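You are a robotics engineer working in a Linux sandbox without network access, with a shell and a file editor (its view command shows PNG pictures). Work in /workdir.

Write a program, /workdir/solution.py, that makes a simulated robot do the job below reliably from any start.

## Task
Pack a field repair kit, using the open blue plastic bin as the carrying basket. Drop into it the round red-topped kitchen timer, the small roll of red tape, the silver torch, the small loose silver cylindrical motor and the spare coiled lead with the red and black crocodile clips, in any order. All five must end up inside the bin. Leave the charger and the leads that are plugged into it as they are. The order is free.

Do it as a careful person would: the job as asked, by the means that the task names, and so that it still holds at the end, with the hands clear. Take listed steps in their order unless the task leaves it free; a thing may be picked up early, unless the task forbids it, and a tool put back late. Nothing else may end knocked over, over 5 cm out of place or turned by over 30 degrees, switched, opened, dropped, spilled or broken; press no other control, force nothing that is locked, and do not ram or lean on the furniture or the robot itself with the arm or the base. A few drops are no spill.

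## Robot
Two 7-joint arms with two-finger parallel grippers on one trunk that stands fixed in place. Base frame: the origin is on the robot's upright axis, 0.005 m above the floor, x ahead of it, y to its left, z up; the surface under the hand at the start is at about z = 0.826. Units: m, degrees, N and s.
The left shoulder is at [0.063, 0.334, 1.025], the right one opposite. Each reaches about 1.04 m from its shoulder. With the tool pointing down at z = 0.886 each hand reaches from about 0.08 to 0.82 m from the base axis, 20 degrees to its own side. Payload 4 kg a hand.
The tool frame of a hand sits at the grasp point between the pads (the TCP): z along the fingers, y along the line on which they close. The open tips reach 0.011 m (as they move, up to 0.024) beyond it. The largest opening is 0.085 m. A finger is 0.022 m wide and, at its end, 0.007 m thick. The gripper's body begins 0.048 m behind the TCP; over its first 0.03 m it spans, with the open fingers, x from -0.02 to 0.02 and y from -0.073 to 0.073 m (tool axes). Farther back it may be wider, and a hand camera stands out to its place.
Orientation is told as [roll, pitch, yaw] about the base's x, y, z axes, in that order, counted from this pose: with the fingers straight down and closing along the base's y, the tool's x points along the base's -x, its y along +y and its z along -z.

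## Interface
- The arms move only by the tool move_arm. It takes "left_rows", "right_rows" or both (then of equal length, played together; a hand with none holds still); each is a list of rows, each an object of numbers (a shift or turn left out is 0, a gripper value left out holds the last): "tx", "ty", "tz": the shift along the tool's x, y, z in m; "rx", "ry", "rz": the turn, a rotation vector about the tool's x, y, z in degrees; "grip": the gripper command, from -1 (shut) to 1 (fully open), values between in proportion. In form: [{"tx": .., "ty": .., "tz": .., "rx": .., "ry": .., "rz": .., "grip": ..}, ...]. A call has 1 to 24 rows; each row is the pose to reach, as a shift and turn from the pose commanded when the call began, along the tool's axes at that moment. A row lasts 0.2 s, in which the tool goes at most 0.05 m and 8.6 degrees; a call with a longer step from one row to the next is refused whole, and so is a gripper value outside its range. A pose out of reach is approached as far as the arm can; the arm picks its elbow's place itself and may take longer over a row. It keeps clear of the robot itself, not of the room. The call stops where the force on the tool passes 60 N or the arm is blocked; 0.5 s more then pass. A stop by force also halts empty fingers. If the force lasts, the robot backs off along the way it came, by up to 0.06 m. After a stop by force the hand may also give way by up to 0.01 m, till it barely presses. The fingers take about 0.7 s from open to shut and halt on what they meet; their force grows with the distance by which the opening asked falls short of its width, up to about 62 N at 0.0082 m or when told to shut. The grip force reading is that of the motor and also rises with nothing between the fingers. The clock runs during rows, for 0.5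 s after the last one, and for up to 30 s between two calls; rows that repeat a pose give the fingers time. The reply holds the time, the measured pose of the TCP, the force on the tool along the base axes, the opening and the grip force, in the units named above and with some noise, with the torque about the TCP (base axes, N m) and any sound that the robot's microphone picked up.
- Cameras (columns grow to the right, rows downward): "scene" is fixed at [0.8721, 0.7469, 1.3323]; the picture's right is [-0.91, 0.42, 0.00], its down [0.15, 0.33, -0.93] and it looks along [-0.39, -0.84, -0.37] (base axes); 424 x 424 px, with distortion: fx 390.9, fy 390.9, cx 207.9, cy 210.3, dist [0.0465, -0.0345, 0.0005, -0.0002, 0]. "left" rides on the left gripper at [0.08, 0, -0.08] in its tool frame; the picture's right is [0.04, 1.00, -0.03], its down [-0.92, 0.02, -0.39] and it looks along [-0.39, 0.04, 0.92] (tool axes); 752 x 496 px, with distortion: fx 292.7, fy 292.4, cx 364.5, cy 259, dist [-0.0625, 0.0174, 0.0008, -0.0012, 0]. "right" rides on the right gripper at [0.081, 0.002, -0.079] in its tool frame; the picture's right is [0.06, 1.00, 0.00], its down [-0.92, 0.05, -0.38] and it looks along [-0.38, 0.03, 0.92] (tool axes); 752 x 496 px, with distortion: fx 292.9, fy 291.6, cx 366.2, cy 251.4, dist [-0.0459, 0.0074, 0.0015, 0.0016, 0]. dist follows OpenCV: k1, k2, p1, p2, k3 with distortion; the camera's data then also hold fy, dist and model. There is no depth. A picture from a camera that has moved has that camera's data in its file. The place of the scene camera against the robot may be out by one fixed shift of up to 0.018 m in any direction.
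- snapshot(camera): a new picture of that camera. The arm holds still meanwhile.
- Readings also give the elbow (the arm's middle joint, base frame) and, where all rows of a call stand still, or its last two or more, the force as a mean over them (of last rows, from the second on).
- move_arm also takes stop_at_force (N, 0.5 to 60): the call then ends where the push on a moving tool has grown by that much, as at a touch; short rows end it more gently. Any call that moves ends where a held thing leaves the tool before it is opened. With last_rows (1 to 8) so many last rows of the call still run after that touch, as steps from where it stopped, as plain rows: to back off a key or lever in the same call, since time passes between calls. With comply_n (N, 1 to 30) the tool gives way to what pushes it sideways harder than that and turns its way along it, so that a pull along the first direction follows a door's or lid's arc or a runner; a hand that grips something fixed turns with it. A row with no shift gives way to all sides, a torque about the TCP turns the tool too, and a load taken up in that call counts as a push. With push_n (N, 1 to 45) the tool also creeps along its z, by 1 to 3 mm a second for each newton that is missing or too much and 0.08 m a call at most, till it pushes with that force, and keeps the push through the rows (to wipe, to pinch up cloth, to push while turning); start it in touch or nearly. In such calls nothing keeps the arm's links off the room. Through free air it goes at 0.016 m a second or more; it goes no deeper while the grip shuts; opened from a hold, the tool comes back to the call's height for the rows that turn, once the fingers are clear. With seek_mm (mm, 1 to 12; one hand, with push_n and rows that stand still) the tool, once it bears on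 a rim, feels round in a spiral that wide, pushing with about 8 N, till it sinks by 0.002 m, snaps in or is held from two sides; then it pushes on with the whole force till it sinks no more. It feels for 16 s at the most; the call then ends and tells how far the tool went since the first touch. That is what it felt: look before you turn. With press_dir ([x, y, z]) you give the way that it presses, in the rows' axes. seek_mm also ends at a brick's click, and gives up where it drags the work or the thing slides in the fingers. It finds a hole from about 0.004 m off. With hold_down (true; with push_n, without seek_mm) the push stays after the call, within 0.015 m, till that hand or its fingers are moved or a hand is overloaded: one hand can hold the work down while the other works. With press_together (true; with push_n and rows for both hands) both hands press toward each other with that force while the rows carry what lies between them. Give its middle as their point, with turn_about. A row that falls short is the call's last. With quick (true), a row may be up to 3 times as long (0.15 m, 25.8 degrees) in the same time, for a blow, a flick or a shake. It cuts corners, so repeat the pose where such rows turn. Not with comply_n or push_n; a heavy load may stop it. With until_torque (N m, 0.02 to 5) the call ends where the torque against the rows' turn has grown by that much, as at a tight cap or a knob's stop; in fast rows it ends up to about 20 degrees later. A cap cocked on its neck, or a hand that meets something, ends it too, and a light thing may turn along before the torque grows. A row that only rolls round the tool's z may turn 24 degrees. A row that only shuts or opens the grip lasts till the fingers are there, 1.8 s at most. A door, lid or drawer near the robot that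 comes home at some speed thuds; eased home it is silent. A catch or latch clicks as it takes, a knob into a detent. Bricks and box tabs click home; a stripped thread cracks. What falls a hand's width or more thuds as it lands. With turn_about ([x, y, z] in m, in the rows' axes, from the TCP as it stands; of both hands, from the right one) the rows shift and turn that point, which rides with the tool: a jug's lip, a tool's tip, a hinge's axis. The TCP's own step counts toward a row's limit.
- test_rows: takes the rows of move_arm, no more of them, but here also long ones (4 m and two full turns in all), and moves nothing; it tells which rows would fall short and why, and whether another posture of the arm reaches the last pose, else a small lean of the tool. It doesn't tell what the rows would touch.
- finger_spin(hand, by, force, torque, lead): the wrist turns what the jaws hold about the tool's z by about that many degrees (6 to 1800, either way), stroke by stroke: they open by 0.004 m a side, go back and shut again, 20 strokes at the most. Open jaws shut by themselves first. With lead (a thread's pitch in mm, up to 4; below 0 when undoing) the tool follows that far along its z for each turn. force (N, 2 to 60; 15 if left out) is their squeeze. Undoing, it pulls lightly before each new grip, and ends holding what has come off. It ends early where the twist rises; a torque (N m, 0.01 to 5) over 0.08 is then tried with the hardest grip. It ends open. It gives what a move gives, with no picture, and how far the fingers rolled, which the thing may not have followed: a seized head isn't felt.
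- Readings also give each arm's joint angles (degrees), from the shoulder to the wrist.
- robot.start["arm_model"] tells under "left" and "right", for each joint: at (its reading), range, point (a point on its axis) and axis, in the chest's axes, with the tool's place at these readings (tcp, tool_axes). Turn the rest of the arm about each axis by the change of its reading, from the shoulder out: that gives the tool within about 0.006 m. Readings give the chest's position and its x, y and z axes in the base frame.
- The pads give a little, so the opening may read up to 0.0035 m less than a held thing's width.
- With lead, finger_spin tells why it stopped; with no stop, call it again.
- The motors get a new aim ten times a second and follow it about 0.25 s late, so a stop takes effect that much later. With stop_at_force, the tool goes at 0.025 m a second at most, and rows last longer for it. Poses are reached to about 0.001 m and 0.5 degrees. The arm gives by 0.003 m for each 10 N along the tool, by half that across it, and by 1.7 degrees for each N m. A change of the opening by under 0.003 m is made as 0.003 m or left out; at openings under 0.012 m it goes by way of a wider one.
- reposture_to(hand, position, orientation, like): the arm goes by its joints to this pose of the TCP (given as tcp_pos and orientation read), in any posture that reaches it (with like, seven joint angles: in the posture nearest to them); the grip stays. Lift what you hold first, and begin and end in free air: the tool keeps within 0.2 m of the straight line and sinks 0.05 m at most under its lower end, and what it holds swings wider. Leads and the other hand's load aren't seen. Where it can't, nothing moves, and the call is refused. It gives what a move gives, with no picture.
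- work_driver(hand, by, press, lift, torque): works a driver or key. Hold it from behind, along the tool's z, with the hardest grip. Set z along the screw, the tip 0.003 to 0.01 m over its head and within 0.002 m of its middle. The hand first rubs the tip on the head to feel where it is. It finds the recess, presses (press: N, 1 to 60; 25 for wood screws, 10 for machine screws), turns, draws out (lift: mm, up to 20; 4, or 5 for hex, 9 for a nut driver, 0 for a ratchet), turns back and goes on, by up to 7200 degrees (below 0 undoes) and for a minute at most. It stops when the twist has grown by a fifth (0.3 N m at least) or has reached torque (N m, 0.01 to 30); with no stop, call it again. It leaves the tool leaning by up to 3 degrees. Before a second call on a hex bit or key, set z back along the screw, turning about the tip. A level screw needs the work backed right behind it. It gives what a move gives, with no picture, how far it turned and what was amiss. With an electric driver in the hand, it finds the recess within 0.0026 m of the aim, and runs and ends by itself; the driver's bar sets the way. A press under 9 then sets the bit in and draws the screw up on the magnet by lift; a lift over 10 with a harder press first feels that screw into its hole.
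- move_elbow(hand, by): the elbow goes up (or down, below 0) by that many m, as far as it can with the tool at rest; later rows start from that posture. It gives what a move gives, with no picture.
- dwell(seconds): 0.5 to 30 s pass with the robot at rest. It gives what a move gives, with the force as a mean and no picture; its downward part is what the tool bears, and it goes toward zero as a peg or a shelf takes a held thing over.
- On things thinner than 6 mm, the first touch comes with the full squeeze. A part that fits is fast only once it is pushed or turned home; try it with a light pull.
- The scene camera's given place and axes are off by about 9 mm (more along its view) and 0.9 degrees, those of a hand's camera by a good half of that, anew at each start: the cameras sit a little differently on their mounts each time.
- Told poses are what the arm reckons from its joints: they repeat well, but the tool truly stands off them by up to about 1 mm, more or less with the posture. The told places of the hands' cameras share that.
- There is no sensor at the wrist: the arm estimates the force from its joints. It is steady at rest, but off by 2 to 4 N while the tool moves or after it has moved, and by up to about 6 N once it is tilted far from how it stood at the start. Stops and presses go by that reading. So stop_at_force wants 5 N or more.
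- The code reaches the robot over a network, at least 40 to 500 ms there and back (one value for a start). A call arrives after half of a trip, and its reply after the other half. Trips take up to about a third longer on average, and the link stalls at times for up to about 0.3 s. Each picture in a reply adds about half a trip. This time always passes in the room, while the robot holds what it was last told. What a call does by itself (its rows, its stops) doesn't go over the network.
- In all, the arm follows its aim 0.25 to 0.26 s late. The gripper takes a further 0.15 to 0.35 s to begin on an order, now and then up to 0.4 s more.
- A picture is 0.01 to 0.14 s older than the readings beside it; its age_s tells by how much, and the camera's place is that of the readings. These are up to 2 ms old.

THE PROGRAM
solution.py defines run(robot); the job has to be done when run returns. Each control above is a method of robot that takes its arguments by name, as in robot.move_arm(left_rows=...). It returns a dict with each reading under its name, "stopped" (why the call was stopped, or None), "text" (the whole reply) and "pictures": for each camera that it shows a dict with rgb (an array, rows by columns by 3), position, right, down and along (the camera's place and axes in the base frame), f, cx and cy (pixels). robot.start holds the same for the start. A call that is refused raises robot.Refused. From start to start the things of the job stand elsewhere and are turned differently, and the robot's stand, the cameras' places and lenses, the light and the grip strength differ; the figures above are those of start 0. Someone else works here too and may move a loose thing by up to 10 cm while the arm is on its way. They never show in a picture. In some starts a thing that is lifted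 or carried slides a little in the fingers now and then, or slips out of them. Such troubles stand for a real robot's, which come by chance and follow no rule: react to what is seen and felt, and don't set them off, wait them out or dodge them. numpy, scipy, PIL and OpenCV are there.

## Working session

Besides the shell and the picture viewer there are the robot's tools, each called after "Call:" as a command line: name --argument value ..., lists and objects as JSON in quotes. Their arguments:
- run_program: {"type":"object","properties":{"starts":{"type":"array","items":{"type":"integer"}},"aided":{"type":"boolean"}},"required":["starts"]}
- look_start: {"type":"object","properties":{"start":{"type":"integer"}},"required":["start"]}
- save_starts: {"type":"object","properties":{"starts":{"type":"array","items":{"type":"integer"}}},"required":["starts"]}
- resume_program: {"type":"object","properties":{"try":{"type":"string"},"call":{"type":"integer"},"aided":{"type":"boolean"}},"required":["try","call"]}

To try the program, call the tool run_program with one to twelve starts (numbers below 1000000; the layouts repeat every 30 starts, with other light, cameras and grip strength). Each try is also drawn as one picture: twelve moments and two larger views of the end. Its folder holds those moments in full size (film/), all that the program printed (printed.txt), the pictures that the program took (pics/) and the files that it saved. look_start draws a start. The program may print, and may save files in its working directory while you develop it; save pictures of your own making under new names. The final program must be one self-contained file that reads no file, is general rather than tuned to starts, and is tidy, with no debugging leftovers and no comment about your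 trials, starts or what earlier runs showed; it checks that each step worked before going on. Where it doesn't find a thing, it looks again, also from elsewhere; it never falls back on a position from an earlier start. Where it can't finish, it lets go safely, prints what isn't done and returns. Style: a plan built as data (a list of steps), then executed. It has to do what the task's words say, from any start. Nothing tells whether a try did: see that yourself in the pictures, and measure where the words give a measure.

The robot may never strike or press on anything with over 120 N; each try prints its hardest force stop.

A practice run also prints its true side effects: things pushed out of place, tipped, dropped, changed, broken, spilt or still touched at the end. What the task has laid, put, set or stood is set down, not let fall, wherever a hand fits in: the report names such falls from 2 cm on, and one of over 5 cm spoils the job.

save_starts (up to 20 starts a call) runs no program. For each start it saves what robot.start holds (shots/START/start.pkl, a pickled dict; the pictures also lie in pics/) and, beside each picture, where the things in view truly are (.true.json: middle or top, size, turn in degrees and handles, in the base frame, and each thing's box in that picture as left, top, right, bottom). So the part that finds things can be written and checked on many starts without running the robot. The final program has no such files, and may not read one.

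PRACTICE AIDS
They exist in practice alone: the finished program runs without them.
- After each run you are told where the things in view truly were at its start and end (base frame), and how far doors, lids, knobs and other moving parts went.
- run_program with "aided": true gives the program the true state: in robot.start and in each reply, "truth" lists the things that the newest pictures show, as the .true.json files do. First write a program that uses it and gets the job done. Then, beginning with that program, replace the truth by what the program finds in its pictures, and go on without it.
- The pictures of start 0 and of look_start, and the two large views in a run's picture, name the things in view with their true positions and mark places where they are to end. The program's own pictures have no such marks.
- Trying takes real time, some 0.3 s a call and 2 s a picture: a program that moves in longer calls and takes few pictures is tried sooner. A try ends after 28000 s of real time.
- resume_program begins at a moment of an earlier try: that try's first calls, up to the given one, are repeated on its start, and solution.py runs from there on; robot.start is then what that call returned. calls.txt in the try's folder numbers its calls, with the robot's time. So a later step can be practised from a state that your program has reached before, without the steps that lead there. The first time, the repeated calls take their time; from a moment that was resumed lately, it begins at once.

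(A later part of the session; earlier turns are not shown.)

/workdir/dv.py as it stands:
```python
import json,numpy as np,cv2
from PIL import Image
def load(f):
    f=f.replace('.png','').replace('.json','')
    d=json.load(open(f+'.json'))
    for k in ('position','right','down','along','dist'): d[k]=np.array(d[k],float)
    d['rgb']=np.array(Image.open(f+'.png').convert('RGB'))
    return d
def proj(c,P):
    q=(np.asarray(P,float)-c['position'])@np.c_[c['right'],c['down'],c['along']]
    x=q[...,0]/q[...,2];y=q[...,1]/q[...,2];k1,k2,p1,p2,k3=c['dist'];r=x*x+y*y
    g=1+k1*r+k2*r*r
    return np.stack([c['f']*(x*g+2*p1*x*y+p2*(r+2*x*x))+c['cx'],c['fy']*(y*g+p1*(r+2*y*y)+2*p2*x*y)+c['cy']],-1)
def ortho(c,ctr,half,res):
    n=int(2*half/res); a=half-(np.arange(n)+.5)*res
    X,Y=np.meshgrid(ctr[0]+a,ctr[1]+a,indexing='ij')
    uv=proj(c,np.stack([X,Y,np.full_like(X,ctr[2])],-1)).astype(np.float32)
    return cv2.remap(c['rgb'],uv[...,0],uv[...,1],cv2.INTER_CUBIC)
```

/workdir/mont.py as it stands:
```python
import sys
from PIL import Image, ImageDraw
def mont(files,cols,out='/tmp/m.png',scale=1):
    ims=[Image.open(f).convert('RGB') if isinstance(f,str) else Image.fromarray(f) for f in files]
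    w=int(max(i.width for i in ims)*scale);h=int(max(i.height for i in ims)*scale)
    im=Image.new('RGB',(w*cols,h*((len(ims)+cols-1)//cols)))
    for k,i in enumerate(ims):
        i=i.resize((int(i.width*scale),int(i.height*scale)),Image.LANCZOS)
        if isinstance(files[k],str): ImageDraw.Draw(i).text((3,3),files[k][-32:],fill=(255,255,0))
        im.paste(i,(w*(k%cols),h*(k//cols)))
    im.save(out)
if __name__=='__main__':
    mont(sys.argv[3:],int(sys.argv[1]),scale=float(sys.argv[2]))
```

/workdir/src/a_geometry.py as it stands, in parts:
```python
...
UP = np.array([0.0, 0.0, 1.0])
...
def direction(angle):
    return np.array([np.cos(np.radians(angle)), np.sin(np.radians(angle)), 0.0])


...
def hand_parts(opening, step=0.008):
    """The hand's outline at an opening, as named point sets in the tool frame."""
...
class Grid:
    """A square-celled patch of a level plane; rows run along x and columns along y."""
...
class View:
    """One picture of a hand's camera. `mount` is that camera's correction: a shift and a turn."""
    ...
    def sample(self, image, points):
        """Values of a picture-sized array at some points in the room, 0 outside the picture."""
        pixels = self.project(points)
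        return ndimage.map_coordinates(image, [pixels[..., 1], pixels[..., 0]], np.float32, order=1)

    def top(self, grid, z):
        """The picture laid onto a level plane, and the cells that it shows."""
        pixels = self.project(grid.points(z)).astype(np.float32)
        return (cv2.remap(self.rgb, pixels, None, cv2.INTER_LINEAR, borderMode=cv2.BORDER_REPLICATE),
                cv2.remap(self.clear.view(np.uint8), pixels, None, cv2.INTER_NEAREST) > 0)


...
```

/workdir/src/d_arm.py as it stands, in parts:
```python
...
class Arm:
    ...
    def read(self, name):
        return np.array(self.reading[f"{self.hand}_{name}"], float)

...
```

Call:
run_program --starts '[1,5,6,7,9,10,11,14,18,19]' --aided true

```text
start 1: the program ran to its end; ended at 152 s after 72 calls; force stops 0; side effects: none; picture: runs/006_start1/film.png
truly, at the start (base frame, m): crocodile clip lead middle [0.738, -0.076, 0.786], turned -87.0 degrees; parts bin middle [0.372, -0.092, 0.834], turned 173.0 degrees; torch middle [0.36, 0.239, 0.8], turned -50.0 degrees; kitchen timer middle [0.549, -0.007, 0.796], turned 14.0 degrees; insulating tape middle [0.564, -0.414, 0.789], turned 161.0 degrees; spare flywheel motor middle [0.593, -0.121, 0.787], turned -175.0 degrees; timer dial middle [0.549, -0.007, 0.826], turned to 0.0 degrees (shut 0.0, open 355.0); yellow pack main plug middle [0.593, 0.165, 0.784], turned 74.0 degrees; charge current dial middle [0.644, 0.009, 0.81], turned to 50.0 degrees (shut 0.0, open 250.0); yellow pack black wire middle [0.644, 0.141, 0.785]; yellow pack red wire middle [0.646, 0.144, 0.785]; yellow pack black balance wire middle [0.654, 0.135, 0.781]; yellow pack balance plug middle [0.646, 0.173, 0.782], turned 7.0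 degrees; yellow pack yellow balance wire middle [0.656, 0.136, 0.781]; yellow pack white balance wire middle [0.657, 0.136, 0.781]; yellow pack red balance wire middle [0.659, 0.137, 0.781]
truly, at the end (base frame, m): crocodile clip lead middle [0.738, -0.076, 0.786], turned -87.0 degrees; parts bin middle [0.372, -0.092, 0.834], turned 173.0 degrees; torch middle [0.36, 0.239, 0.8], turned -50.0 degrees; kitchen timer middle [0.549, -0.007, 0.796], turned 14.0 degrees; insulating tape middle [0.564, -0.414, 0.789], turned 161.0 degrees; spare flywheel motor middle [0.593, -0.121, 0.787], turned -175.0 degrees; rev button middle [0.583, -0.579, 0.806], slid to -0.0 (shut 0.0, open 0.001); right flywheel middle [0.63, -0.562, 0.823], turned to 0.0 degrees (shut 0.0, open 360.0); left flywheel middle [0.628, -0.523, 0.823], turned to 0.0 degrees (shut 0.0, open 360.0); marker pen middle [0.509, 0.337, 0.788], turned -75.0 degrees
truly, parts that move: timer dial turns from 0 (shut) to 355 (open) degrees: 0 at the start, 0 to 0 on the way, 0 at the end; charge current dial turns from 0 (shut) to 250 (open) degrees: 50 at the start, 50 to 50 on the way, 50 at the end; rev button slides from 0 (shut) to 1 (open) mm: -0 at the start, -0 to -0 on the way, -0 at the end; right flywheel turns from 0 (shut) to 360 (open) degrees: 0 at the start, 0 to 0 on the way, 0 at the end; left flywheel turns from 0 (shut) to 360 (open) degrees: 0 at the start, 0 to 0 on the way, 0 at the end; cell button slides from 0 (shut) to 1 (open) mm: -0 at the start, -0 to -0 on the way, -0 at the end; charger start button slides from 0 (shut) to 1 (open) mm: -0 at the start, -0 to -0 on the way, -0 at the end; upper feed lip turns from 0 (shut) to 10 (open) degrees: -0 at the start, -0 to -0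 on the way, -0 at the end
left 0.777 0.7803 0.78 0.16 [ 2.   3.4 -8.6] [0.   0.12 0.29]
right 0.781 0.7791 0.78 0.21 [2.5 7.6 1.5] [ 0.17 -0.05 -0.07]
no view torch

start 5: the program ran to its end; ended at 140 s after 74 calls; force stops 0; side effects: none; picture: runs/006_start5/film.png
truly, at the start (base frame, m): crocodile clip lead middle [0.832, -0.165, 0.878], turned -94.0 degrees; parts bin middle [0.372, -0.21, 0.932], turned -139.0 degrees; torch middle [0.388, 0.239, 0.892], turned 37.0 degrees; kitchen timer middle [0.63, 0.183, 0.889], turned 33.0 degrees; insulating tape middle [0.555, -0.489, 0.881], turned -37.0 degrees; spare flywheel motor middle [0.623, -0.161, 0.879], turned 56.0 degrees; timer dial middle [0.63, 0.183, 0.922], turned to 0.0 degrees (shut 0.0, open 355.0); dart magazine middle [0.69, -0.377, 0.882], turned -99.0 degrees
truly, at the end (base frame, m): crocodile clip lead middle [0.832, -0.165, 0.878], turned -94.0 degrees; parts bin middle [0.377, -0.295, 0.932], turned -139.0 degrees; torch middle [0.388, 0.239, 0.892], turned 37.0 degrees; kitchen timer middle [0.63, 0.183, 0.889], turned 33.0 degrees; insulating tape middle [0.555, -0.489, 0.881], turned -37.0 degrees; spare flywheel motor middle [0.623, -0.161, 0.879], turned 56.0 degrees; rev button middle [0.595, -0.705, 0.901], slid to -0.0 (shut 0.0, open 0.002); left flywheel middle [0.653, -0.649, 0.919], turned to 0.0 degrees (shut 0.0, open 360.0); right flywheel middle [0.65, -0.691, 0.919], turned to 0.0 degrees (shut 0.0, open 360.0)
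truly, parts that move: timer dial turns from 0 (shut) to 355 (open) degrees: 0 at the start, 0 to 0 on the way, 0 at the end; rev button slides from 0 (shut) to 2 (open) mm: -0 at the start, -0 to -0 on the way, -0 at the end; left flywheel turns from 0 (shut) to 360 (open) degrees: 0 at the start, 0 to 0 on the way, 0 at the end; right flywheel turns from 0 (shut) to 360 (open) degrees: 0 at the start, 0 to 0 on the way, 0 at the end; cell button slides from 0 (shut) to 2 (open) mm: -0 at the start, -0 to -0 on the way, -0 at the end; charger start button slides from 0 (shut) to 2 (open) mm: -0 at the start, -0 to -0 on the way, -0 at the end; charge current dial turns from 0 (shut) to 250 (open) degrees: 50 at the start, 50 to 50 on the way, 50 at the end; upper feed lip turns from 0 (shut) to 10 (open) degrees: -0 at the start, -0 to -0 on the way, -0 at the end
left 0.863 0.8711 0.871 0.22 [-1.2  3.  -8.8] [-0.07  0.25 -0.38]
right 0.875 0.8703 0.871 0.22 [6.1 1.9 3.8] [ 0.36  0.06 -0.35]

start 6: the program ran to its end; ended at 137 s after 74 calls; force stops 0; side effects: none; picture: runs/006_start6/film.png
truly, at the start (base frame, m): crocodile clip lead middle [0.824, -0.002, 0.87], turned -87.0 degrees; parts bin middle [0.396, -0.051, 0.925], turned 99.0 degrees; torch middle [0.482, 0.261, 0.884], turned -81.0 degrees; kitchen timer middle [0.594, 0.231, 0.881], turned 7.0 degrees; insulating tape middle [0.642, -0.36, 0.873], turned 38.0 degrees; spare flywheel motor middle [0.58, -0.042, 0.871], turned -8.0 degrees; timer dial middle [0.594, 0.231, 0.913], turned to 0.0 degrees (shut 0.0, open 355.0)
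truly, at the end (base frame, m): crocodile clip lead middle [0.824, -0.002, 0.87], turned -87.0 degrees; parts bin middle [0.396, -0.051, 0.925], turned 99.0 degrees; torch middle [0.482, 0.261, 0.884], turned -81.0 degrees; kitchen timer middle [0.594, 0.231, 0.881], turned 7.0 degrees; insulating tape middle [0.642, -0.36, 0.873], turned 38.0 degrees; spare flywheel motor middle [0.58, -0.042, 0.871], turned -8.0 degrees; marker pen middle [0.57, 0.457, 0.872], turned -75.0 degrees; rev button middle [0.651, -0.561, 0.892], slid to -0.0 (shut 0.0, open 0.002); right flywheel middle [0.703, -0.542, 0.91], turned to 0.0 degrees (shut 0.0, open 360.0); left flywheel middle [0.702, -0.499, 0.91], turned to 0.0 degrees (shut 0.0, open 360.0)
truly, parts that move: timer dial turns from 0 (shut) to 355 (open) degrees: 0 at the start, 0 to 0 on the way, 0 at the end; rev button slides from 0 (shut) to 2 (open) mm: -0 at the start, -0 to -0 on the way, -0 at the end; right flywheel turns from 0 (shut) to 360 (open) degrees: 0 at the start, 0 to 0 on the way, 0 at the end; left flywheel turns from 0 (shut) to 360 (open) degrees: 0 at the start, 0 to 0 on the way, 0 at the end; charger start button slides from 0 (shut) to 2 (open) mm: -0 at the start, -0 to -0 on the way, -0 at the end; cell button slides from 0 (shut) to 2 (open) mm: -0 at the start, -0 to -0 on the way, -0 at the end; charge current dial turns from 0 (shut) to 250 (open) degrees: 50 at the start, 50 to 50 on the way, 50 at the end; magazine follower slides from 0 (shut) to 70 (open) mm: -0 at the start, -0 to -0 on the way, -0 at the end
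left 0.858 0.862 0.862 0.15 [-5.4  2.5 -4.6] [-0.05 -0.03 -0.34]
right 0.862 0.8622 0.862 0.16 [ 0.3  8.  -4.3] [-0.28 -0.05 -0.04]

start 7: the program ran to its end; ended at 159 s after 74 calls; force stops 0; side effects: none; picture: runs/006_start7/film.png
truly, at the start (base frame, m): crocodile clip lead middle [0.842, -0.148, 0.844], turned -95.0 degrees; parts bin middle [0.417, -0.109, 0.9], turned -166.0 degrees; torch middle [0.524, 0.283, 0.856], turned 93.0 degrees; kitchen timer middle [0.653, 0.021, 0.855], turned 113.0 degrees; insulating tape middle [0.576, -0.34, 0.847], turned -45.0 degrees; spare flywheel motor middle [0.754, -0.225, 0.844], turned -65.0 degrees; timer dial middle [0.653, 0.021, 0.886], turned to 0.0 degrees (shut 0.0, open 355.0); dart magazine middle [0.703, -0.35, 0.848], turned -100.0 degrees
truly, at the end (base frame, m): crocodile clip lead middle [0.842, -0.148, 0.844], turned -95.0 degrees; parts bin middle [0.417, -0.109, 0.9], turned -166.0 degrees; torch middle [0.524, 0.283, 0.856], turned 93.0 degrees; kitchen timer middle [0.653, 0.021, 0.855], turned 113.0 degrees; insulating tape middle [0.576, -0.34, 0.847], turned -45.0 degrees; spare flywheel motor middle [0.754, -0.225, 0.844], turned -65.0 degrees; rev button middle [0.608, -0.664, 0.866], slid to -0.0 (shut 0.0, open 0.002); left flywheel middle [0.664, -0.61, 0.884], turned to 0.0 degrees (shut 0.0, open 360.0); right flywheel middle [0.661, -0.651, 0.884], turned to 0.0 degrees (shut 0.0, open 360.0)
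truly, parts that move: timer dial turns from 0 (shut) to 355 (open) degrees: 0 at the start, 0 to 0 on the way, 0 at the end; rev button slides from 0 (shut) to 2 (open) mm: -0 at the start, -0 to -0 on the way, -0 at the end; left flywheel turns from 0 (shut) to 360 (open) degrees: 0 at the start, 0 to 0 on the way, 0 at the end; right flywheel turns from 0 (shut) to 360 (open) degrees: 0 at the start, 0 to 0 on the way, 0 at the end; cell button slides from 0 (shut) to 2 (open) mm: -0 at the start, -0 to -0 on the way, -0 at the end; charger start button slides from 0 (shut) to 2 (open) mm: -0 at the start, -0 to -0 on the way, -0 at the end; charge current dial turns from 0 (shut) to 250 (open) degrees: 50 at the start, 50 to 50 on the way, 50 at the end; upper feed lip turns from 0 (shut) to 10 (open) degrees: -0 at the start, -0 to -0 on the way, -0 at the end
left 0.832 0.8381 0.837 0.15 [-3.7  1.  -7.3] [0.24 0.1  0.17]
right 0.836 0.8368 0.837 0.17 [ 2.7 -0.2 -2.2] [0.02 0.26 0.37]

start 9: the program ran to its end; ended at 154 s after 74 calls; force stops 0; side effects: none; picture: runs/006_start9/film.png
truly, at the start (base frame, m): crocodile clip lead middle [0.782, 0.007, 0.832], turned -91.0 degrees; parts bin middle [0.337, -0.177, 0.885], turned 155.0 degrees; torch middle [0.387, 0.242, 0.846], turned 160.0 degrees; kitchen timer middle [0.605, 0.093, 0.843], turned 61.0 degrees; insulating tape middle [0.607, -0.335, 0.835], turned -68.0 degrees; spare flywheel motor middle [0.536, -0.007, 0.832], turned 140.0 degrees; dart magazine middle [0.656, -0.204, 0.836], turned -96.0 degrees; timer dial middle [0.605, 0.093, 0.875], turned to 0.0 degrees (shut 0.0, open 355.0); left flywheel middle [0.633, -0.466, 0.872], turned to 0.0 degrees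 (shut 0.0, open 360.0); magazine follower middle [0.706, -0.21, 0.836], slid to -0.0 (shut 0.0, open 0.068); upper feed lip middle [0.721, -0.212, 0.845], turned to -0.0 degrees (shut 0.0, open 10.0); lower feed lip middle [0.721, -0.212, 0.827], turned to -0.0 degrees (shut 0.0, open 10.0); rev button middle [0.58, -0.523, 0.854], slid to -0.0 (shut 0.0, open 0.002)
truly, at the end (base frame, m): crocodile clip lead middle [0.782, 0.007, 0.832], turned -91.0 degrees; parts bin middle [0.337, -0.177, 0.885], turned 155.0 degrees; torch middle [0.387, 0.242, 0.846], turned 160.0 degrees; kitchen timer middle [0.605, 0.093, 0.843], turned 61.0 degrees; insulating tape middle [0.607, -0.335, 0.835], turned -68.0 degrees; spare flywheel motor middle [0.536, -0.007, 0.832], turned 140.0 degrees; rev button middle [0.58, -0.523, 0.854], slid to -0.0 (shut 0.0, open 0.002); marker pen middle [0.565, 0.466, 0.835], turned -79.0 degrees; right flywheel middle [0.632, -0.508, 0.872], turned to 0.0 degrees (shut 0.0, open 360.0); left flywheel middle [0.633, -0.466, 0.872], turned to 0.0 degrees (shut 0.0, open 360.0)
truly, parts that move: timer dial turns from 0 (shut) to 355 (open) degrees: 0 at the start, 0 to 0 on the way, 0 at the end; left flywheel turns from 0 (shut) to 360 (open) degrees: 0 at the start, 0 to 0 on the way, 0 at the end; magazine follower slides from 0 (shut) to 68 (open) mm: -0 at the start, -0 to -0 on the way, -0 at the end; upper feed lip turns from 0 (shut) to 10 (open) degrees: -0 at the start, -0 to -0 on the way, -0 at the end; lower feed lip turns from 0 (shut) to 10 (open) degrees: -0 at the start, -0 to -0 on the way, -0 at the end; rev button slides from 0 (shut) to 2 (open) mm: -0 at the start, -0 to -0 on the way, -0 at the end; right flywheel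 turns from 0 (shut) to 360 (open) degrees: 0 at the start, 0 to 0 on the way, 0 at the end; charger start button slides from 0 (shut) to 2 (open) mm: -0 at the start, -0 to -0 on the way, -0 at the end
left 0.838 0.8253 0.825 0.11 [-3.7 -0.2 11.3] [-0.1  -0.02  0.26]
right 0.834 0.8251 0.825 0.15 [1.2 4.4 5.3] [-0.35 -0.19  0.35]

start 10: the program ran to its end; ended at 133 s after 74 calls; force stops 0; side effects: none; picture: runs/006_start10/film.png
truly, at the start (base frame, m): crocodile clip lead middle [0.774, -0.086, 0.846], turned -94.0 degrees; parts bin middle [0.33, -0.201, 0.904], turned -18.0 degrees; torch middle [0.282, 0.186, 0.859], turned -119.0 degrees; kitchen timer middle [0.577, 0.061, 0.857], turned 150.0 degrees; insulating tape middle [0.537, -0.408, 0.849], turned 78.0 degrees; spare flywheel motor middle [0.531, -0.102, 0.847], turned 53.0 degrees; timer dial middle [0.577, 0.061, 0.889], turned to 0.0 degrees (shut 0.0, open 355.0); dart magazine middle [0.636, -0.294, 0.851], turned -99.0 degrees; charge current dial middle [0.681, 0.017, 0.873], turned to 50.0 degrees (shut 0.0, open 250.0); yellow pack main plug middle [0.644, 0.192, 0.844], turned 67.0 degrees
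truly, at the end (base frame, m): crocodile clip lead middle [0.774, -0.086, 0.846], turned -94.0 degrees; parts bin middle [0.33, -0.201, 0.904], turned -18.0 degrees; torch middle [0.282, 0.186, 0.859], turned -119.0 degrees; kitchen timer middle [0.577, 0.061, 0.857], turned 150.0 degrees; insulating tape middle [0.537, -0.408, 0.849], turned 78.0 degrees; spare flywheel motor middle [0.531, -0.102, 0.847], turned 53.0 degrees; rev button middle [0.545, -0.615, 0.868], slid to -0.0 (shut 0.0, open 0.002); left flywheel middle [0.601, -0.559, 0.887], turned to 0.0 degrees (shut 0.0, open 360.0); right flywheel middle [0.599, -0.601, 0.887], turned to 0.0 degrees (shut 0.0, open 360.0); marker pen middle [0.574, 0.389, 0.849], turned -82.0 degrees
truly, parts that move: timer dial turns from 0 (shut) to 355 (open) degrees: 0 at the start, 0 to 0 on the way, 0 at the end; charge current dial turns from 0 (shut) to 250 (open) degrees: 50 at the start, 50 to 50 on the way, 50 at the end; rev button slides from 0 (shut) to 2 (open) mm: -0 at the start, -0 to -0 on the way, -0 at the end; left flywheel turns from 0 (shut) to 360 (open) degrees: 0 at the start, 0 to 0 on the way, 0 at the end; right flywheel turns from 0 (shut) to 360 (open) degrees: 0 at the start, 0 to 0 on the way, 0 at the end; cell button slides from 0 (shut) to 2 (open) mm: -0 at the start, -0 to -0 on the way, -0 at the end; charger start button slides from 0 (shut) to 2 (open) mm: -0 at the start, -0 to -0 on the way, -0 at the end; magazine follower slides from 0 (shut) to 69 (open) mm: -0 at the start, -0 to -0 on the way, -0 at the end
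left 0.834 0.8393 0.839 0.13 [ 2.4  0.6 -5.8] [-0.47  0.04  0.54]
right 0.842 0.8396 0.839 0.21 [0.9 1.3 1.7] [ 0.52  0.22 -0.01]

start 11: the program ran to its end; ended at 152 s after 74 calls; force stops 0; side effects: none; picture: runs/006_start11/film.png
truly, at the start (base frame, m): crocodile clip lead middle [0.796, -0.053, 0.864], turned -93.0 degrees; parts bin middle [0.383, 0.092, 0.919], turned -103.0 degrees; torch middle [0.301, 0.346, 0.879], turned 58.0 degrees; kitchen timer middle [0.585, -0.067, 0.875], turned 43.0 degrees; insulating tape middle [0.549, -0.374, 0.866], turned 58.0 degrees; spare flywheel motor middle [0.63, -0.179, 0.865], turned 140.0 degrees; timer dial middle [0.585, -0.067, 0.907], turned to 0.0 degrees (shut 0.0, open 355.0); charge current dial middle [0.702, 0.05, 0.89], turned to 50.0 degrees (shut 0.0, open 250.0)
truly, at the end (base frame, m): crocodile clip lead middle [0.796, -0.053, 0.864], turned -93.0 degrees; parts bin middle [0.383, 0.092, 0.919], turned -103.0 degrees; torch middle [0.301, 0.346, 0.879], turned 58.0 degrees; kitchen timer middle [0.585, -0.067, 0.875], turned 43.0 degrees; insulating tape middle [0.549, -0.374, 0.866], turned 58.0 degrees; spare flywheel motor middle [0.63, -0.179, 0.865], turned 140.0 degrees; rev button middle [0.568, -0.587, 0.886], slid to -0.0 (shut 0.0, open 0.002); right flywheel middle [0.622, -0.573, 0.904], turned to 0.0 degrees (shut 0.0, open 360.0); left flywheel middle [0.625, -0.531, 0.904], turned to 0.0 degrees (shut 0.0, open 360.0); marker pen middle [0.592, 0.425, 0.866], turned -81.0 degrees
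truly, parts that move: timer dial turns from 0 (shut) to 355 (open) degrees: 0 at the start, 0 to 0 on the way, 0 at the end; charge current dial turns from 0 (shut) to 250 (open) degrees: 50 at the start, 50 to 50 on the way, 50 at the end; rev button slides from 0 (shut) to 2 (open) mm: -0 at the start, -0 to -0 on the way, -0 at the end; right flywheel turns from 0 (shut) to 360 (open) degrees: 0 at the start, 0 to 0 on the way, 0 at the end; left flywheel turns from 0 (shut) to 360 (open) degrees: 0 at the start, 0 to 0 on the way, 0 at the end; cell button slides from 0 (shut) to 2 (open) mm: -0 at the start, -0 to -0 on the way, -0 at the end; charger start button slides from 0 (shut) to 2 (open) mm: -0 at the start, -0 to -0 on the way, -0 at the end; magazine follower slides from 0 (shut) to 70 (open) mm: -0 at the start, -0 to -0 on the way, -0 at the end
left 0.853 0.8566 0.857 0.14 [ 2.5 -1.7 -6.1] [-0.24  0.59  0.23]
right 0.857 0.8568 0.857 0.15 [ 4.7  3.  -0.7] [-0.1  -0.04 -0.49]

start 14: the program ran to its end; ended at 151 s after 74 calls; force stops 0; side effects: none; picture: runs/006_start14/film.png
truly, at the start (base frame, m): crocodile clip lead middle [0.829, -0.065, 0.788], turned -96.0 degrees; parts bin middle [0.44, -0.098, 0.841], turned -16.0 degrees; torch middle [0.521, 0.164, 0.8], turned -32.0 degrees; kitchen timer middle [0.653, 0.065, 0.798], turned 82.0 degrees; insulating tape middle [0.62, -0.092, 0.792], turned -135.0 degrees; spare flywheel motor middle [0.711, -0.168, 0.789], turned 12.0 degrees; timer dial middle [0.653, 0.065, 0.828], turned to 0.0 degrees (shut 0.0, open 355.0); charge current dial middle [0.748, 0.035, 0.813], turned to 50.0 degrees (shut 0.0, open 250.0); yellow pack main plug middle [0.722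, 0.198, 0.786], turned 64.0 degrees; balance charger middle [0.766, 0.031, 0.795], turned -100.0 degrees; yellow pack black wire middle [0.769, 0.166, 0.787]
truly, at the end (base frame, m): crocodile clip lead middle [0.829, -0.065, 0.788], turned -96.0 degrees; parts bin middle [0.44, -0.098, 0.841], turned -16.0 degrees; torch middle [0.521, 0.164, 0.8], turned -32.0 degrees; kitchen timer middle [0.653, 0.065, 0.798], turned 82.0 degrees; insulating tape middle [0.62, -0.092, 0.792], turned -135.0 degrees; spare flywheel motor middle [0.711, -0.168, 0.789], turned 12.0 degrees; rev button middle [0.593, -0.542, 0.809], slid to -0.0 (shut 0.0, open 0.001); right flywheel middle [0.643, -0.532, 0.825], turned to 0.0 degrees (shut 0.0, open 360.0); left flywheel middle [0.647, -0.493, 0.825], turned to 0.0 degrees (shut 0.0, open 360.0)
truly, parts that move: timer dial turns from 0 (shut) to 355 (open) degrees: 0 at the start, 0 to 0 on the way, 0 at the end; charge current dial turns from 0 (shut) to 250 (open) degrees: 50 at the start, 50 to 50 on the way, 50 at the end; rev button slides from 0 (shut) to 1 (open) mm: -0 at the start, -0 to -0 on the way, -0 at the end; right flywheel turns from 0 (shut) to 360 (open) degrees: 0 at the start, 0 to 0 on the way, 0 at the end; left flywheel turns from 0 (shut) to 360 (open) degrees: 0 at the start, 0 to 0 on the way, 0 at the end; cell button slides from 0 (shut) to 1 (open) mm: -0 at the start, -0 to -0 on the way, -0 at the end; charger start button slides from 0 (shut) to 1 (open) mm: -0 at the start, -0 to -0 on the way, -0 at the end; magazine follower slides from 0 (shut) to 64 (open) mm: -0 at the start, -0 to -0 on the way, -0 at the end
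left 0.782 0.7814 0.782 0.15 [ 1.5 -0.4 -1.4] [-0.17  0.41 -0.15]
right 0.786 0.7815 0.782 0.12 [-4.9  0.6  1.6] [ 0.06  0.01 -0.41]

start 18: the program ran to its end; ended at 139 s after 74 calls; force stops 0; side effects: none; picture: runs/006_start18/film.png
truly, at the start (base frame, m): crocodile clip lead middle [0.707, -0.2, 0.753], turned -97.0 degrees; parts bin middle [0.304, -0.13, 0.8], turned 174.0 degrees; torch middle [0.396, 0.209, 0.764], turned 24.0 degrees; kitchen timer middle [0.526, -0.113, 0.763], turned -65.0 degrees; insulating tape middle [0.471, -0.488, 0.756], turned -106.0 degrees; spare flywheel motor middle [0.565, -0.214, 0.754], turned 92.0 degrees; timer dial middle [0.526, -0.113, 0.792], turned to 0.0 degrees (shut 0.0, open 355.0); dart magazine middle [0.574, -0.379, 0.757], turned -102.0 degrees; yellow pack main plug middle [0.606, 0.054, 0.751], turned 64.0 degrees; marker pen middle [0.553, 0.233, 0.755], turned -85.0 degrees; magazine follower middle [0.619, -0.388, 0.757], slid to -0.0 (shut 0.0, open 0.062); yellow pack black wire middle [0.651, 0.023, 0.752]; upper feed lip middle [0.633, -0.392, 0.765], turned to -0.0 degrees (shut 0.0, open 10.0); yellow pack red wire middle [0.654, 0.026, 0.752]; charge current dial middle [0.63, -0.104, 0.777], turned to 50.0 degrees (shut 0.0, open 250.0); yellow pack balance plug middle [0.659, 0.053, 0.749], turned -2.0 degrees
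truly, at the end (base frame, m): crocodile clip lead middle [0.707, -0.2, 0.753], turned -97.0 degrees; parts bin middle [0.304, -0.13, 0.8], turned 174.0 degrees; torch middle [0.396, 0.209, 0.764], turned 24.0 degrees; kitchen timer middle [0.526, -0.113, 0.763], turned -65.0 degrees; insulating tape middle [0.471, -0.488, 0.756], turned -106.0 degrees; spare flywheel motor middle [0.565, -0.214, 0.754], turned 92.0 degrees; left flywheel middle [0.53, -0.613, 0.789], turned to 0.0 degrees (shut 0.0, open 360.0); rev button middle [0.477, -0.659, 0.773], slid to -0.0 (shut 0.0, open 0.001); right flywheel middle [0.526, -0.65, 0.789], turned to 0.0 degrees (shut 0.0, open 360.0); dart magazine middle [0.574, -0.379, 0.757], turned -102.0 degrees; torn foam dart middle [0.622, -0.479, 0.752]
truly, parts that move: timer dial turns from 0 (shut) to 355 (open) degrees: 0 at the start, 0 to 0 on the way, 0 at the end; magazine follower slides from 0 (shut) to 62 (open) mm: -0 at the start, -0 to -0 on the way, -0 at the end; upper feed lip turns from 0 (shut) to 10 (open) degrees: -0 at the start, -0 to -0 on the way, -0 at the end; charge current dial turns from 0 (shut) to 250 (open) degrees: 50 at the start, 50 to 50 on the way, 50 at the end; lower feed lip turns from 0 (shut) to 10 (open) degrees: -0 at the start, -0 to -0 on the way, -0 at the end; left flywheel turns from 0 (shut) to 360 (open) degrees: 0 at the start, 0 to 0 on the way, 0 at the end; right flywheel turns from 0 (shut) to 360 (open) degrees: 0 at the start, 0 to 0 on the way, 0 at the end; rev button slides from 0 (shut) to 1 (open) mm: -0 at the start, -0 to -0 on the way, -0 at the end
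left 0.752 0.747 0.747 0.2 [ 0.3 -1.4 -3.1] [-0.09 -0.42 -0.09]
right 0.752 0.7474 0.747 0.18 [-1.9 -4.9  2.3] [ 0.02 -0.72  0.07]

start 19: the program ran to its end; ended at 133 s after 70 calls; force stops 0; side effects: none; picture: runs/006_start19/film.png
truly, at the start (base frame, m): crocodile clip lead middle [0.739, 0.158, 0.787], turned -84.0 degrees; parts bin middle [0.319, 0.116, 0.834], turned -167.0 degrees; torch middle [0.26, 0.393, 0.8], turned 105.0 degrees; kitchen timer middle [0.498, 0.366, 0.797], turned -99.0 degrees; insulating tape middle [0.574, -0.177, 0.789], turned -103.0 degrees; spare flywheel motor middle [0.608, 0.149, 0.787], turned -76.0 degrees; timer dial middle [0.498, 0.366, 0.826], turned to 0.0 degrees (shut 0.0, open 355.0); marker pen middle [0.483, 0.556, 0.789], turned -72.0 degrees; yellow pack main plug middle [0.578, 0.389, 0.784], turned 77.0 degrees; dart magazine middle [0.648, -0.052, 0.79], turned -89.0 degrees; cell button middle [0.587, 0.563, 0.796], slid to -0.0 (shut 0.0, open 0.001); yellow pack balance plug middle [0.631, 0.4, 0.782], turned 11.0 degrees; cell checker middle [0.597, 0.579, 0.788], turned -78.0 degrees; yellow pack black wire middle [0.631, 0.369, 0.785]; yellow pack red wire middle [0.633, 0.372, 0.785]; yellow pack black balance wire middle [0.641, 0.364, 0.781]
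truly, at the end (base frame, m): crocodile clip lead middle [0.739, 0.158, 0.787], turned -84.0 degrees; parts bin middle [0.319, 0.116, 0.834], turned -167.0 degrees; torch middle [0.26, 0.393, 0.8], turned 105.0 degrees; kitchen timer middle [0.498, 0.366, 0.797], turned -99.0 degrees; insulating tape middle [0.574, -0.177, 0.789], turned -103.0 degrees; spare flywheel motor middle [0.608, 0.149, 0.787], turned -76.0 degrees; marker pen middle [0.483, 0.556, 0.789], turned -72.0 degrees; timer dial middle [0.498, 0.366, 0.826], turned to 0.0 degrees (shut 0.0, open 355.0); cell button middle [0.587, 0.563, 0.796], slid to -0.0 (shut 0.0, open 0.001); cell checker middle [0.597, 0.579, 0.788], turned -78.0 degrees; yellow pack main plug middle [0.578, 0.389, 0.784], turned 77.0 degrees
truly, parts that move: timer dial turns from 0 (shut) to 355 (open) degrees: 0 at the start, 0 to 0 on the way, 0 at the end; cell button slides from 0 (shut) to 1 (open) mm: -0 at the start, -0 to -0 on the way, -0 at the end; upper feed lip turns from 0 (shut) to 10 (open) degrees: -0 at the start, -0 to -0 on the way, -0 at the end; charge current dial turns from 0 (shut) to 250 (open) degrees: 50 at the start, 50 to 50 on the way, 50 at the end; charger start button slides from 0 (shut) to 1 (open) mm: -0 at the start, -0 to -0 on the way, -0 at the end; red crocodile clip turns from 0 (shut) to 16 (open) degrees: -0 at the start, -0 to -0 on the way, -0 at the end; black crocodile clip turns from 0 (shut) to 16 (open) degrees: -0 at the start, -0 to -0 on the way, -0 at the end; magazine follower slides from 0 (shut) to 64 (open) mm: -0 at the start, -0 to -0 on the way, -0 at the end
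left 0.795 0.7796 0.78 0.16 [-3.6  4.  12.1] [ 0.5   0.05 -0.31]
right 0.779 0.7796 0.78 0.14 [-0.7  4.2 -1.6] [-0.18 -0.23  0.01]
no view torch
no view torch
```

```bash
cd /workdir && cat > off.py <<'E'
import glob,json,pickle,time,sys,os
exec(''.join(open(f).read() for f in sorted(glob.glob('src/[a-w]_*.py'))))
from dv import load
from mont import mont
np.set_printoptions(precision=4,suppress=True,linewidth=200)
NAMES=dict(timer='kitchen timer',tape='insulating tape',torch='torch',motor='spare flywheel motor',lead='crocodile clip lead',bin='parts bin')
def getrun(d):
    L=pickle.load(open(d+'/views.pkl','rb'))
    files=sorted((f for f in glob.glob(d+'/pics/*.png') if '/000_' not in f and 'scene' not in f),key=lambda f:int(os.path.basename(f).split('_')[0]))
    V=[];T={}
    for f,l in zip(files,L):
        b=[p for n,p in hand_parts(l['opening']) if n!='camera']+([l['load']] if l['load'] is not None else [])
        v=View(load(f),l['mount'],[p@l['axes'].T+l['point'] for p in b]);assert np.allclose(v.told_place,l['pos'],atol=2e-4),(f,v.told_place,l['pos'])
        v.tag=l['tag'];v.hand=l['hand'];v.file=f;v.log=l
        v.seen={t['name']:t for t in l['truth'] or []}
        T={**T,**v.seen};v.T=T
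        V.append(v)
    return V,T
RUNS=sorted(glob.glob('runs/00[56]_*'),key=lambda d:int(d.split('start')[1]))
E
cat > t3.py <<'E'
exec(open('off.py').read())
o=[];o2=[]
for d in RUNS:
    V,T=getrun(d);z=T['kitchen timer']['foot_top_z'][0]
    t=T[NAMES['motor']]
    vs=[v for v in V if v.tag==NAMES['motor']]
    for v in (vs+vs)[:4]:
        o.append(v.top(Grid(np.array(t['centre']),(.04,.04),.0004),z+.015)[0])
    t=T['torch']
    vs=[v for v in V if v.tag=='torch']+[V[0],V[1]]
    for v in vs[:2]:
        o2.append(v.top(Grid(np.array(t['centre']),(.13,.13),.001),z+.02)[0])
mont(o,8,'/tmp/m1.png');mont(o2,6)
E
python3 t3.py
```

```text
(no output)
```

View /tmp/m1.png

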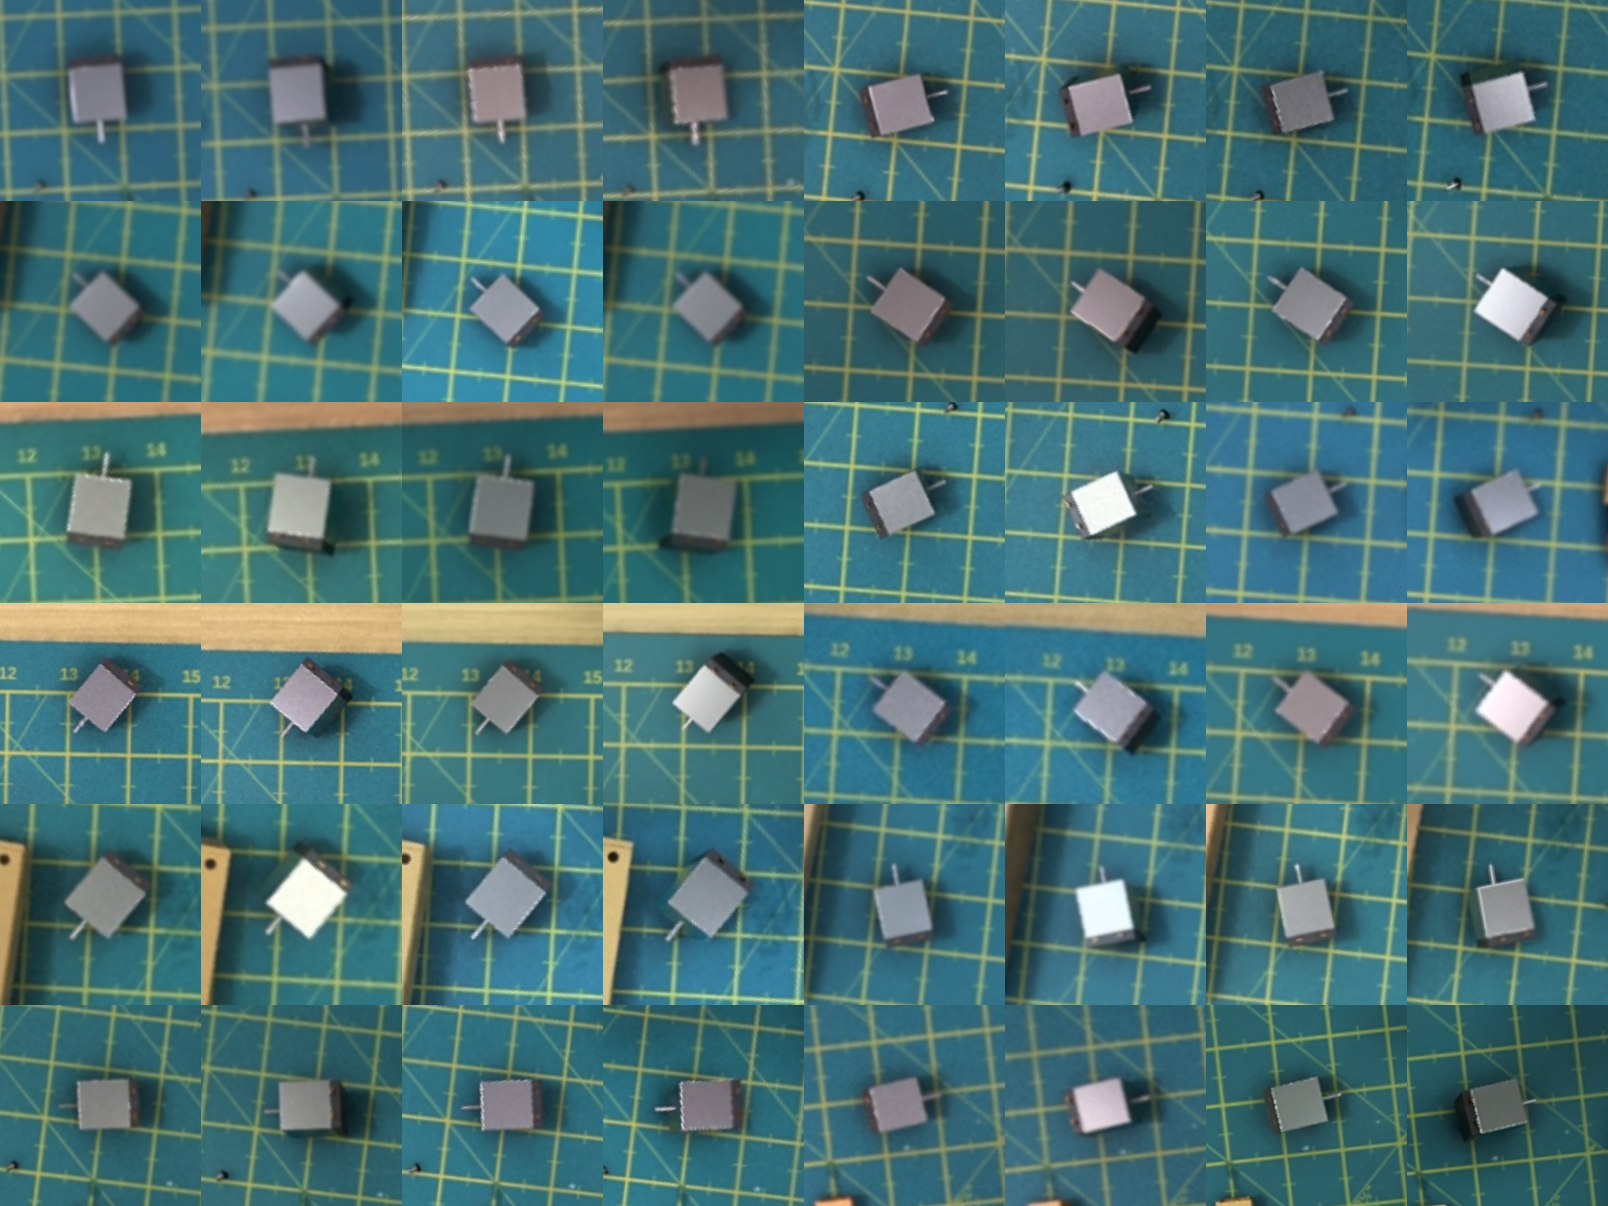

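View /tmp/m.png

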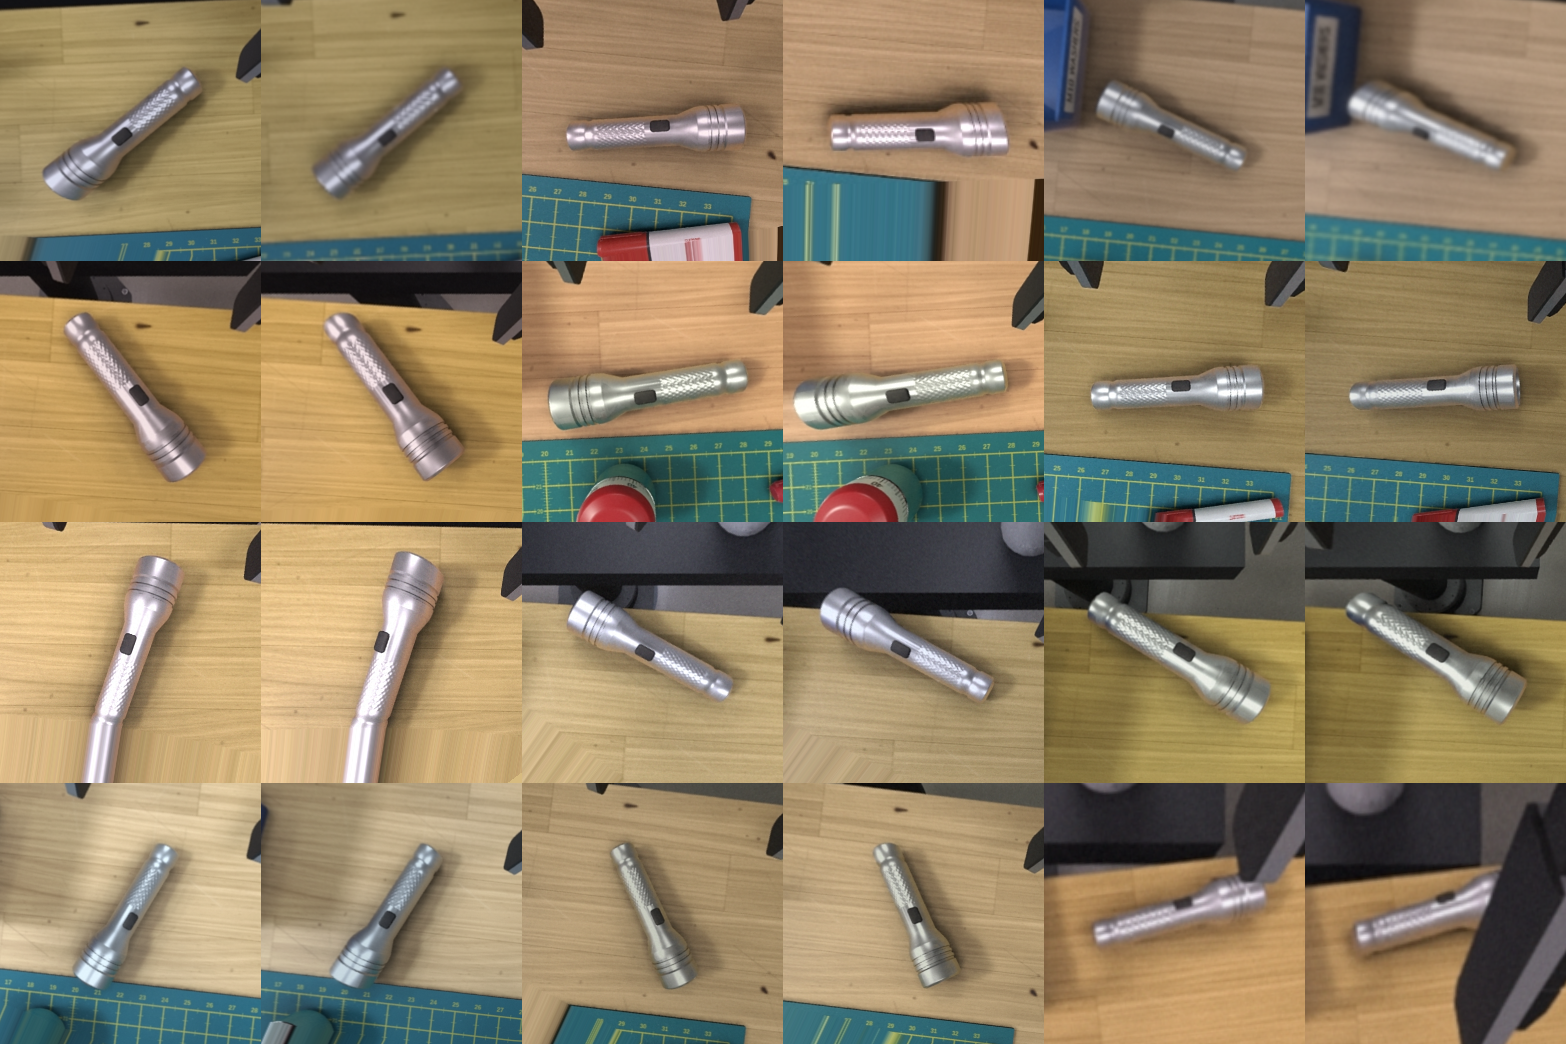

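```bash
cd /workdir && cat > t4.py <<'E'
exec(open('off.py').read())
o=[]
np.set_printoptions(precision=2,floatmode='fixed')
for d in RUNS:
    V,T=getrun(d);z=T['kitchen timer']['foot_top_z'][0]
    for h in('left','right'):
        vs=[v for v in V if v.hand==h and v.tag=='survey'];T0=vs[-1].T
        def col(p):
            c=[[v.sample(cv2.blur(v.rgb[...,k],(5,5)),np.array([p]))[0] for k in range(3)] for v in vs if v.sample(v.clear,np.array([p]))[0]>.9]
            if not c: return '-'
            c=np.array(c)+4;return '%5.2f %5.2f %3d|'%(np.median(np.log(c[:,0]/c[:,1])),np.median(np.log(c[:,2]/c[:,1])),np.median(c.max(1)))
        C=lambda n:np.array(T0.get(NAMES[n],T[NAMES[n]])['centre'])
        print(d[-2:],h[0],'wood',col(C('torch')+direction(T['torch']['yaw']+90)*.06*np.sign(direction(T['torch']['yaw']+90)[1])-.02*UP),'mat',col(C('lead')+[.03,-.05,-.01]),'mot',col(C('motor')+.007*UP),'tor',col(C('torch')+.015*UP+direction(T['torch']['yaw'])*.04),'bin',col(C('bin')),'tim',col(C('timer')+.04*UP),'tape',col(C('tape')+[.024,0,.009]))
    t=T[NAMES['lead']]
    for v in [v for v in V if v.tag==NAMES['lead']][:1]:
        o.append(v.top(Grid(np.array(t['centre']),(.065,.065),.0005),z+.01)[0])
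    t=T[NAMES['timer']]
    for v in [v for v in V if v.tag==NAMES['timer']][-1:]:
        o.append(v.top(Grid(np.array(t['centre']),(.065,.065),.0005),z+.055)[0])
mont(o,6)
E
python3 t4.py
```

```text
t1 l wood  0.12 -0.39 165| mat -0.53  0.16 129| mot -0.01  0.08 224| tor  0.01  0.09 123| bin -0.42  0.59  94| tim  1.09  0.14 158| tape  0.66  0.05 176|
t1 r wood  0.22 -0.47 201| mat -0.37  0.03 132| mot  0.11  0.02 170| tor  0.12 -0.00 124| bin -0.23  0.48 127| tim  1.29  0.06 189| tape  0.70 -0.03 211|
t3 l wood  0.17 -0.22 150| mat -0.69  0.14 146| mot  0.07  0.02 257| tor  0.08  0.05 187| bin -0.35  0.63  93| tim  1.05  0.19 195| tape  0.57  0.01 225|
t3 r wood  0.07 -0.22 107| mat -0.80  0.13 113| mot  0.01  0.04 144| tor  0.01  0.03 118| bin -0.34  0.61  87| tim  1.09  0.19 149| tape  0.58 -0.02 163|
t4 l wood  0.17 -0.21 165| mat -0.54 -0.00 133| mot -0.01 -0.00 223| tor -0.01  0.04 173| bin -0.72  0.63  82| tim  1.07  0.18 178| tape  0.66  0.11 195|
t4 r wood  0.14 -0.23 195| mat -0.68  0.08 161| mot -0.03  0.07 192| tor -0.02  0.05 186| bin -0.51  0.64 174| tim  1.18  0.01 193| tape  0.71  0.05 225|
t5 l wood  0.22 -0.53 198| mat -0.60  0.09 118| mot  0.07  0.00 236| tor  0.09  0.03 175| bin -0.18  0.47  89| tim  1.38  0.10 188| tape  0.58 -0.12 184|
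t5 r wood  0.13 -0.53 198| mat -0.76  0.11 134| mot -0.00  0.04 162| tor  0.00  0.04 195| bin -0.33  0.55 123| tim  1.52  0.12 154| tape  0.47 -0.11 195|
t6 l wood -0.73 -0.01 114| mat -0.76  0.00 139| mot -0.01 -0.05 214| tor -0.01 -0.07 140| bin -0.42  0.51  87| tim  1.24  0.06 183| tape  0.50 -0.12 212|
t6 r wood -0.87  0.04  99| mat -0.96  0.05 126| mot -0.06 -0.01 127| tor -0.05 -0.03 121| bin -0.47  0.56  91| tim  1.43  0.18 149| tape  0.40 -0.13 180|
t7 l wood  0.16 -0.40 150| mat -0.75  0.14 146| mot -0.01 -0.00 257| tor -0.02  0.02 200| bin -0.52  0.58  94| tim  0.75  0.14 191| tape  0.64  0.01 183|
t7 r wood  0.12 -0.37 148| mat -0.72  0.23 151| mot -0.03  0.09 221| tor -0.02  0.06 217| bin -0.38  0.63 121| tim  1.05  0.09 174| tape  0.71 -0.05 172|
t9 l wood  0.17 -0.37 205| mat -0.69  0.13 157| mot  0.04  0.06 188| tor  0.05  0.06 199| bin -0.68  0.71 105| tim  1.09  0.18 212| tape  0.70  0.04 209|
t9 r wood  0.09 -0.39 179| mat -0.70  0.05 128| mot -0.01 -0.01 135| tor -0.01 -0.02 175| bin -0.46  0.52 154| tim  1.12  0.09 182| tape  0.57 -0.07 184|
10 l wood -0.02  0.10  71| mat -0.80  0.19 163| mot -0.01  0.09 251| tor -0.01  0.07 165| bin -0.44  0.64 105| tim  1.04  0.07 200| tape  0.67 -0.02 199|
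10 r wood  0.12 -0.01  89| mat -0.79  0.11 135| mot  0.08  0.04 147| tor  0.08  0.02 142| bin -0.34  0.52 131| tim  1.33  0.12 191| tape  0.78 -0.02 210|
11 l wood -0.01 -0.04  74| mat -0.75  0.07 131| mot -0.01 -0.06 232| tor -0.02 -0.04 196| bin -0.36  0.49 116| tim  0.94 -0.14 180| tape  0.63 -0.09 191|
11 r wood -0.03  0.01 103| mat -0.79  0.20 162| mot -0.07  0.06 215| tor -0.06  0.04 190| bin -0.34  0.58 142| tim  1.07 -0.39 183| tape  0.61 -0.07 208|
14 l wood  0.11 -0.22 204| mat -0.58  0.08 143| mot -0.04  0.02 258| tor -0.08  0.05 195| bin -0.33  0.59 171| tim  0.90  0.13 196| tape  0.55  0.06 161|
14 r wood  0.17 -0.31 207| mat -0.50 -0.01 138| mot -0.02  0.01 213| tor -0.01 -0.00 145| bin -0.37  0.61 163| tim  1.10  0.08 206| tape  0.79 -0.00 170|
18 l wood  0.15 -0.29 172| mat -0.43 -0.07 125| mot  0.02 -0.02 209| tor -0.01 -0.04 156| bin -0.40  0.61  64| tim  0.61 -0.12 158| tape  0.55 -0.12 149|
18 r wood  0.24 -0.17 199| mat -0.51 -0.02 139| mot  0.04  0.07 206| tor  0.05  0.06 141| bin -0.39  0.65 133| tim  1.23  0.11 179| tape  0.69  0.09 198|
19 l wood  0.24 -0.40 202| mat -0.39  0.00 132| mot  0.06  0.06 163| tor  0.07  0.06 195| bin -0.32  0.71 131| tim  1.42 -0.05 170| tape  0.74 -0.08 207|
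19 r wood  0.08 -0.48 179| mat -0.50 -0.10 131| mot -0.08 -0.04 135| tor - bin -0.38  0.59 136| tim  1.02 -0.29 151| tape  0.85 -0.39 170|
```

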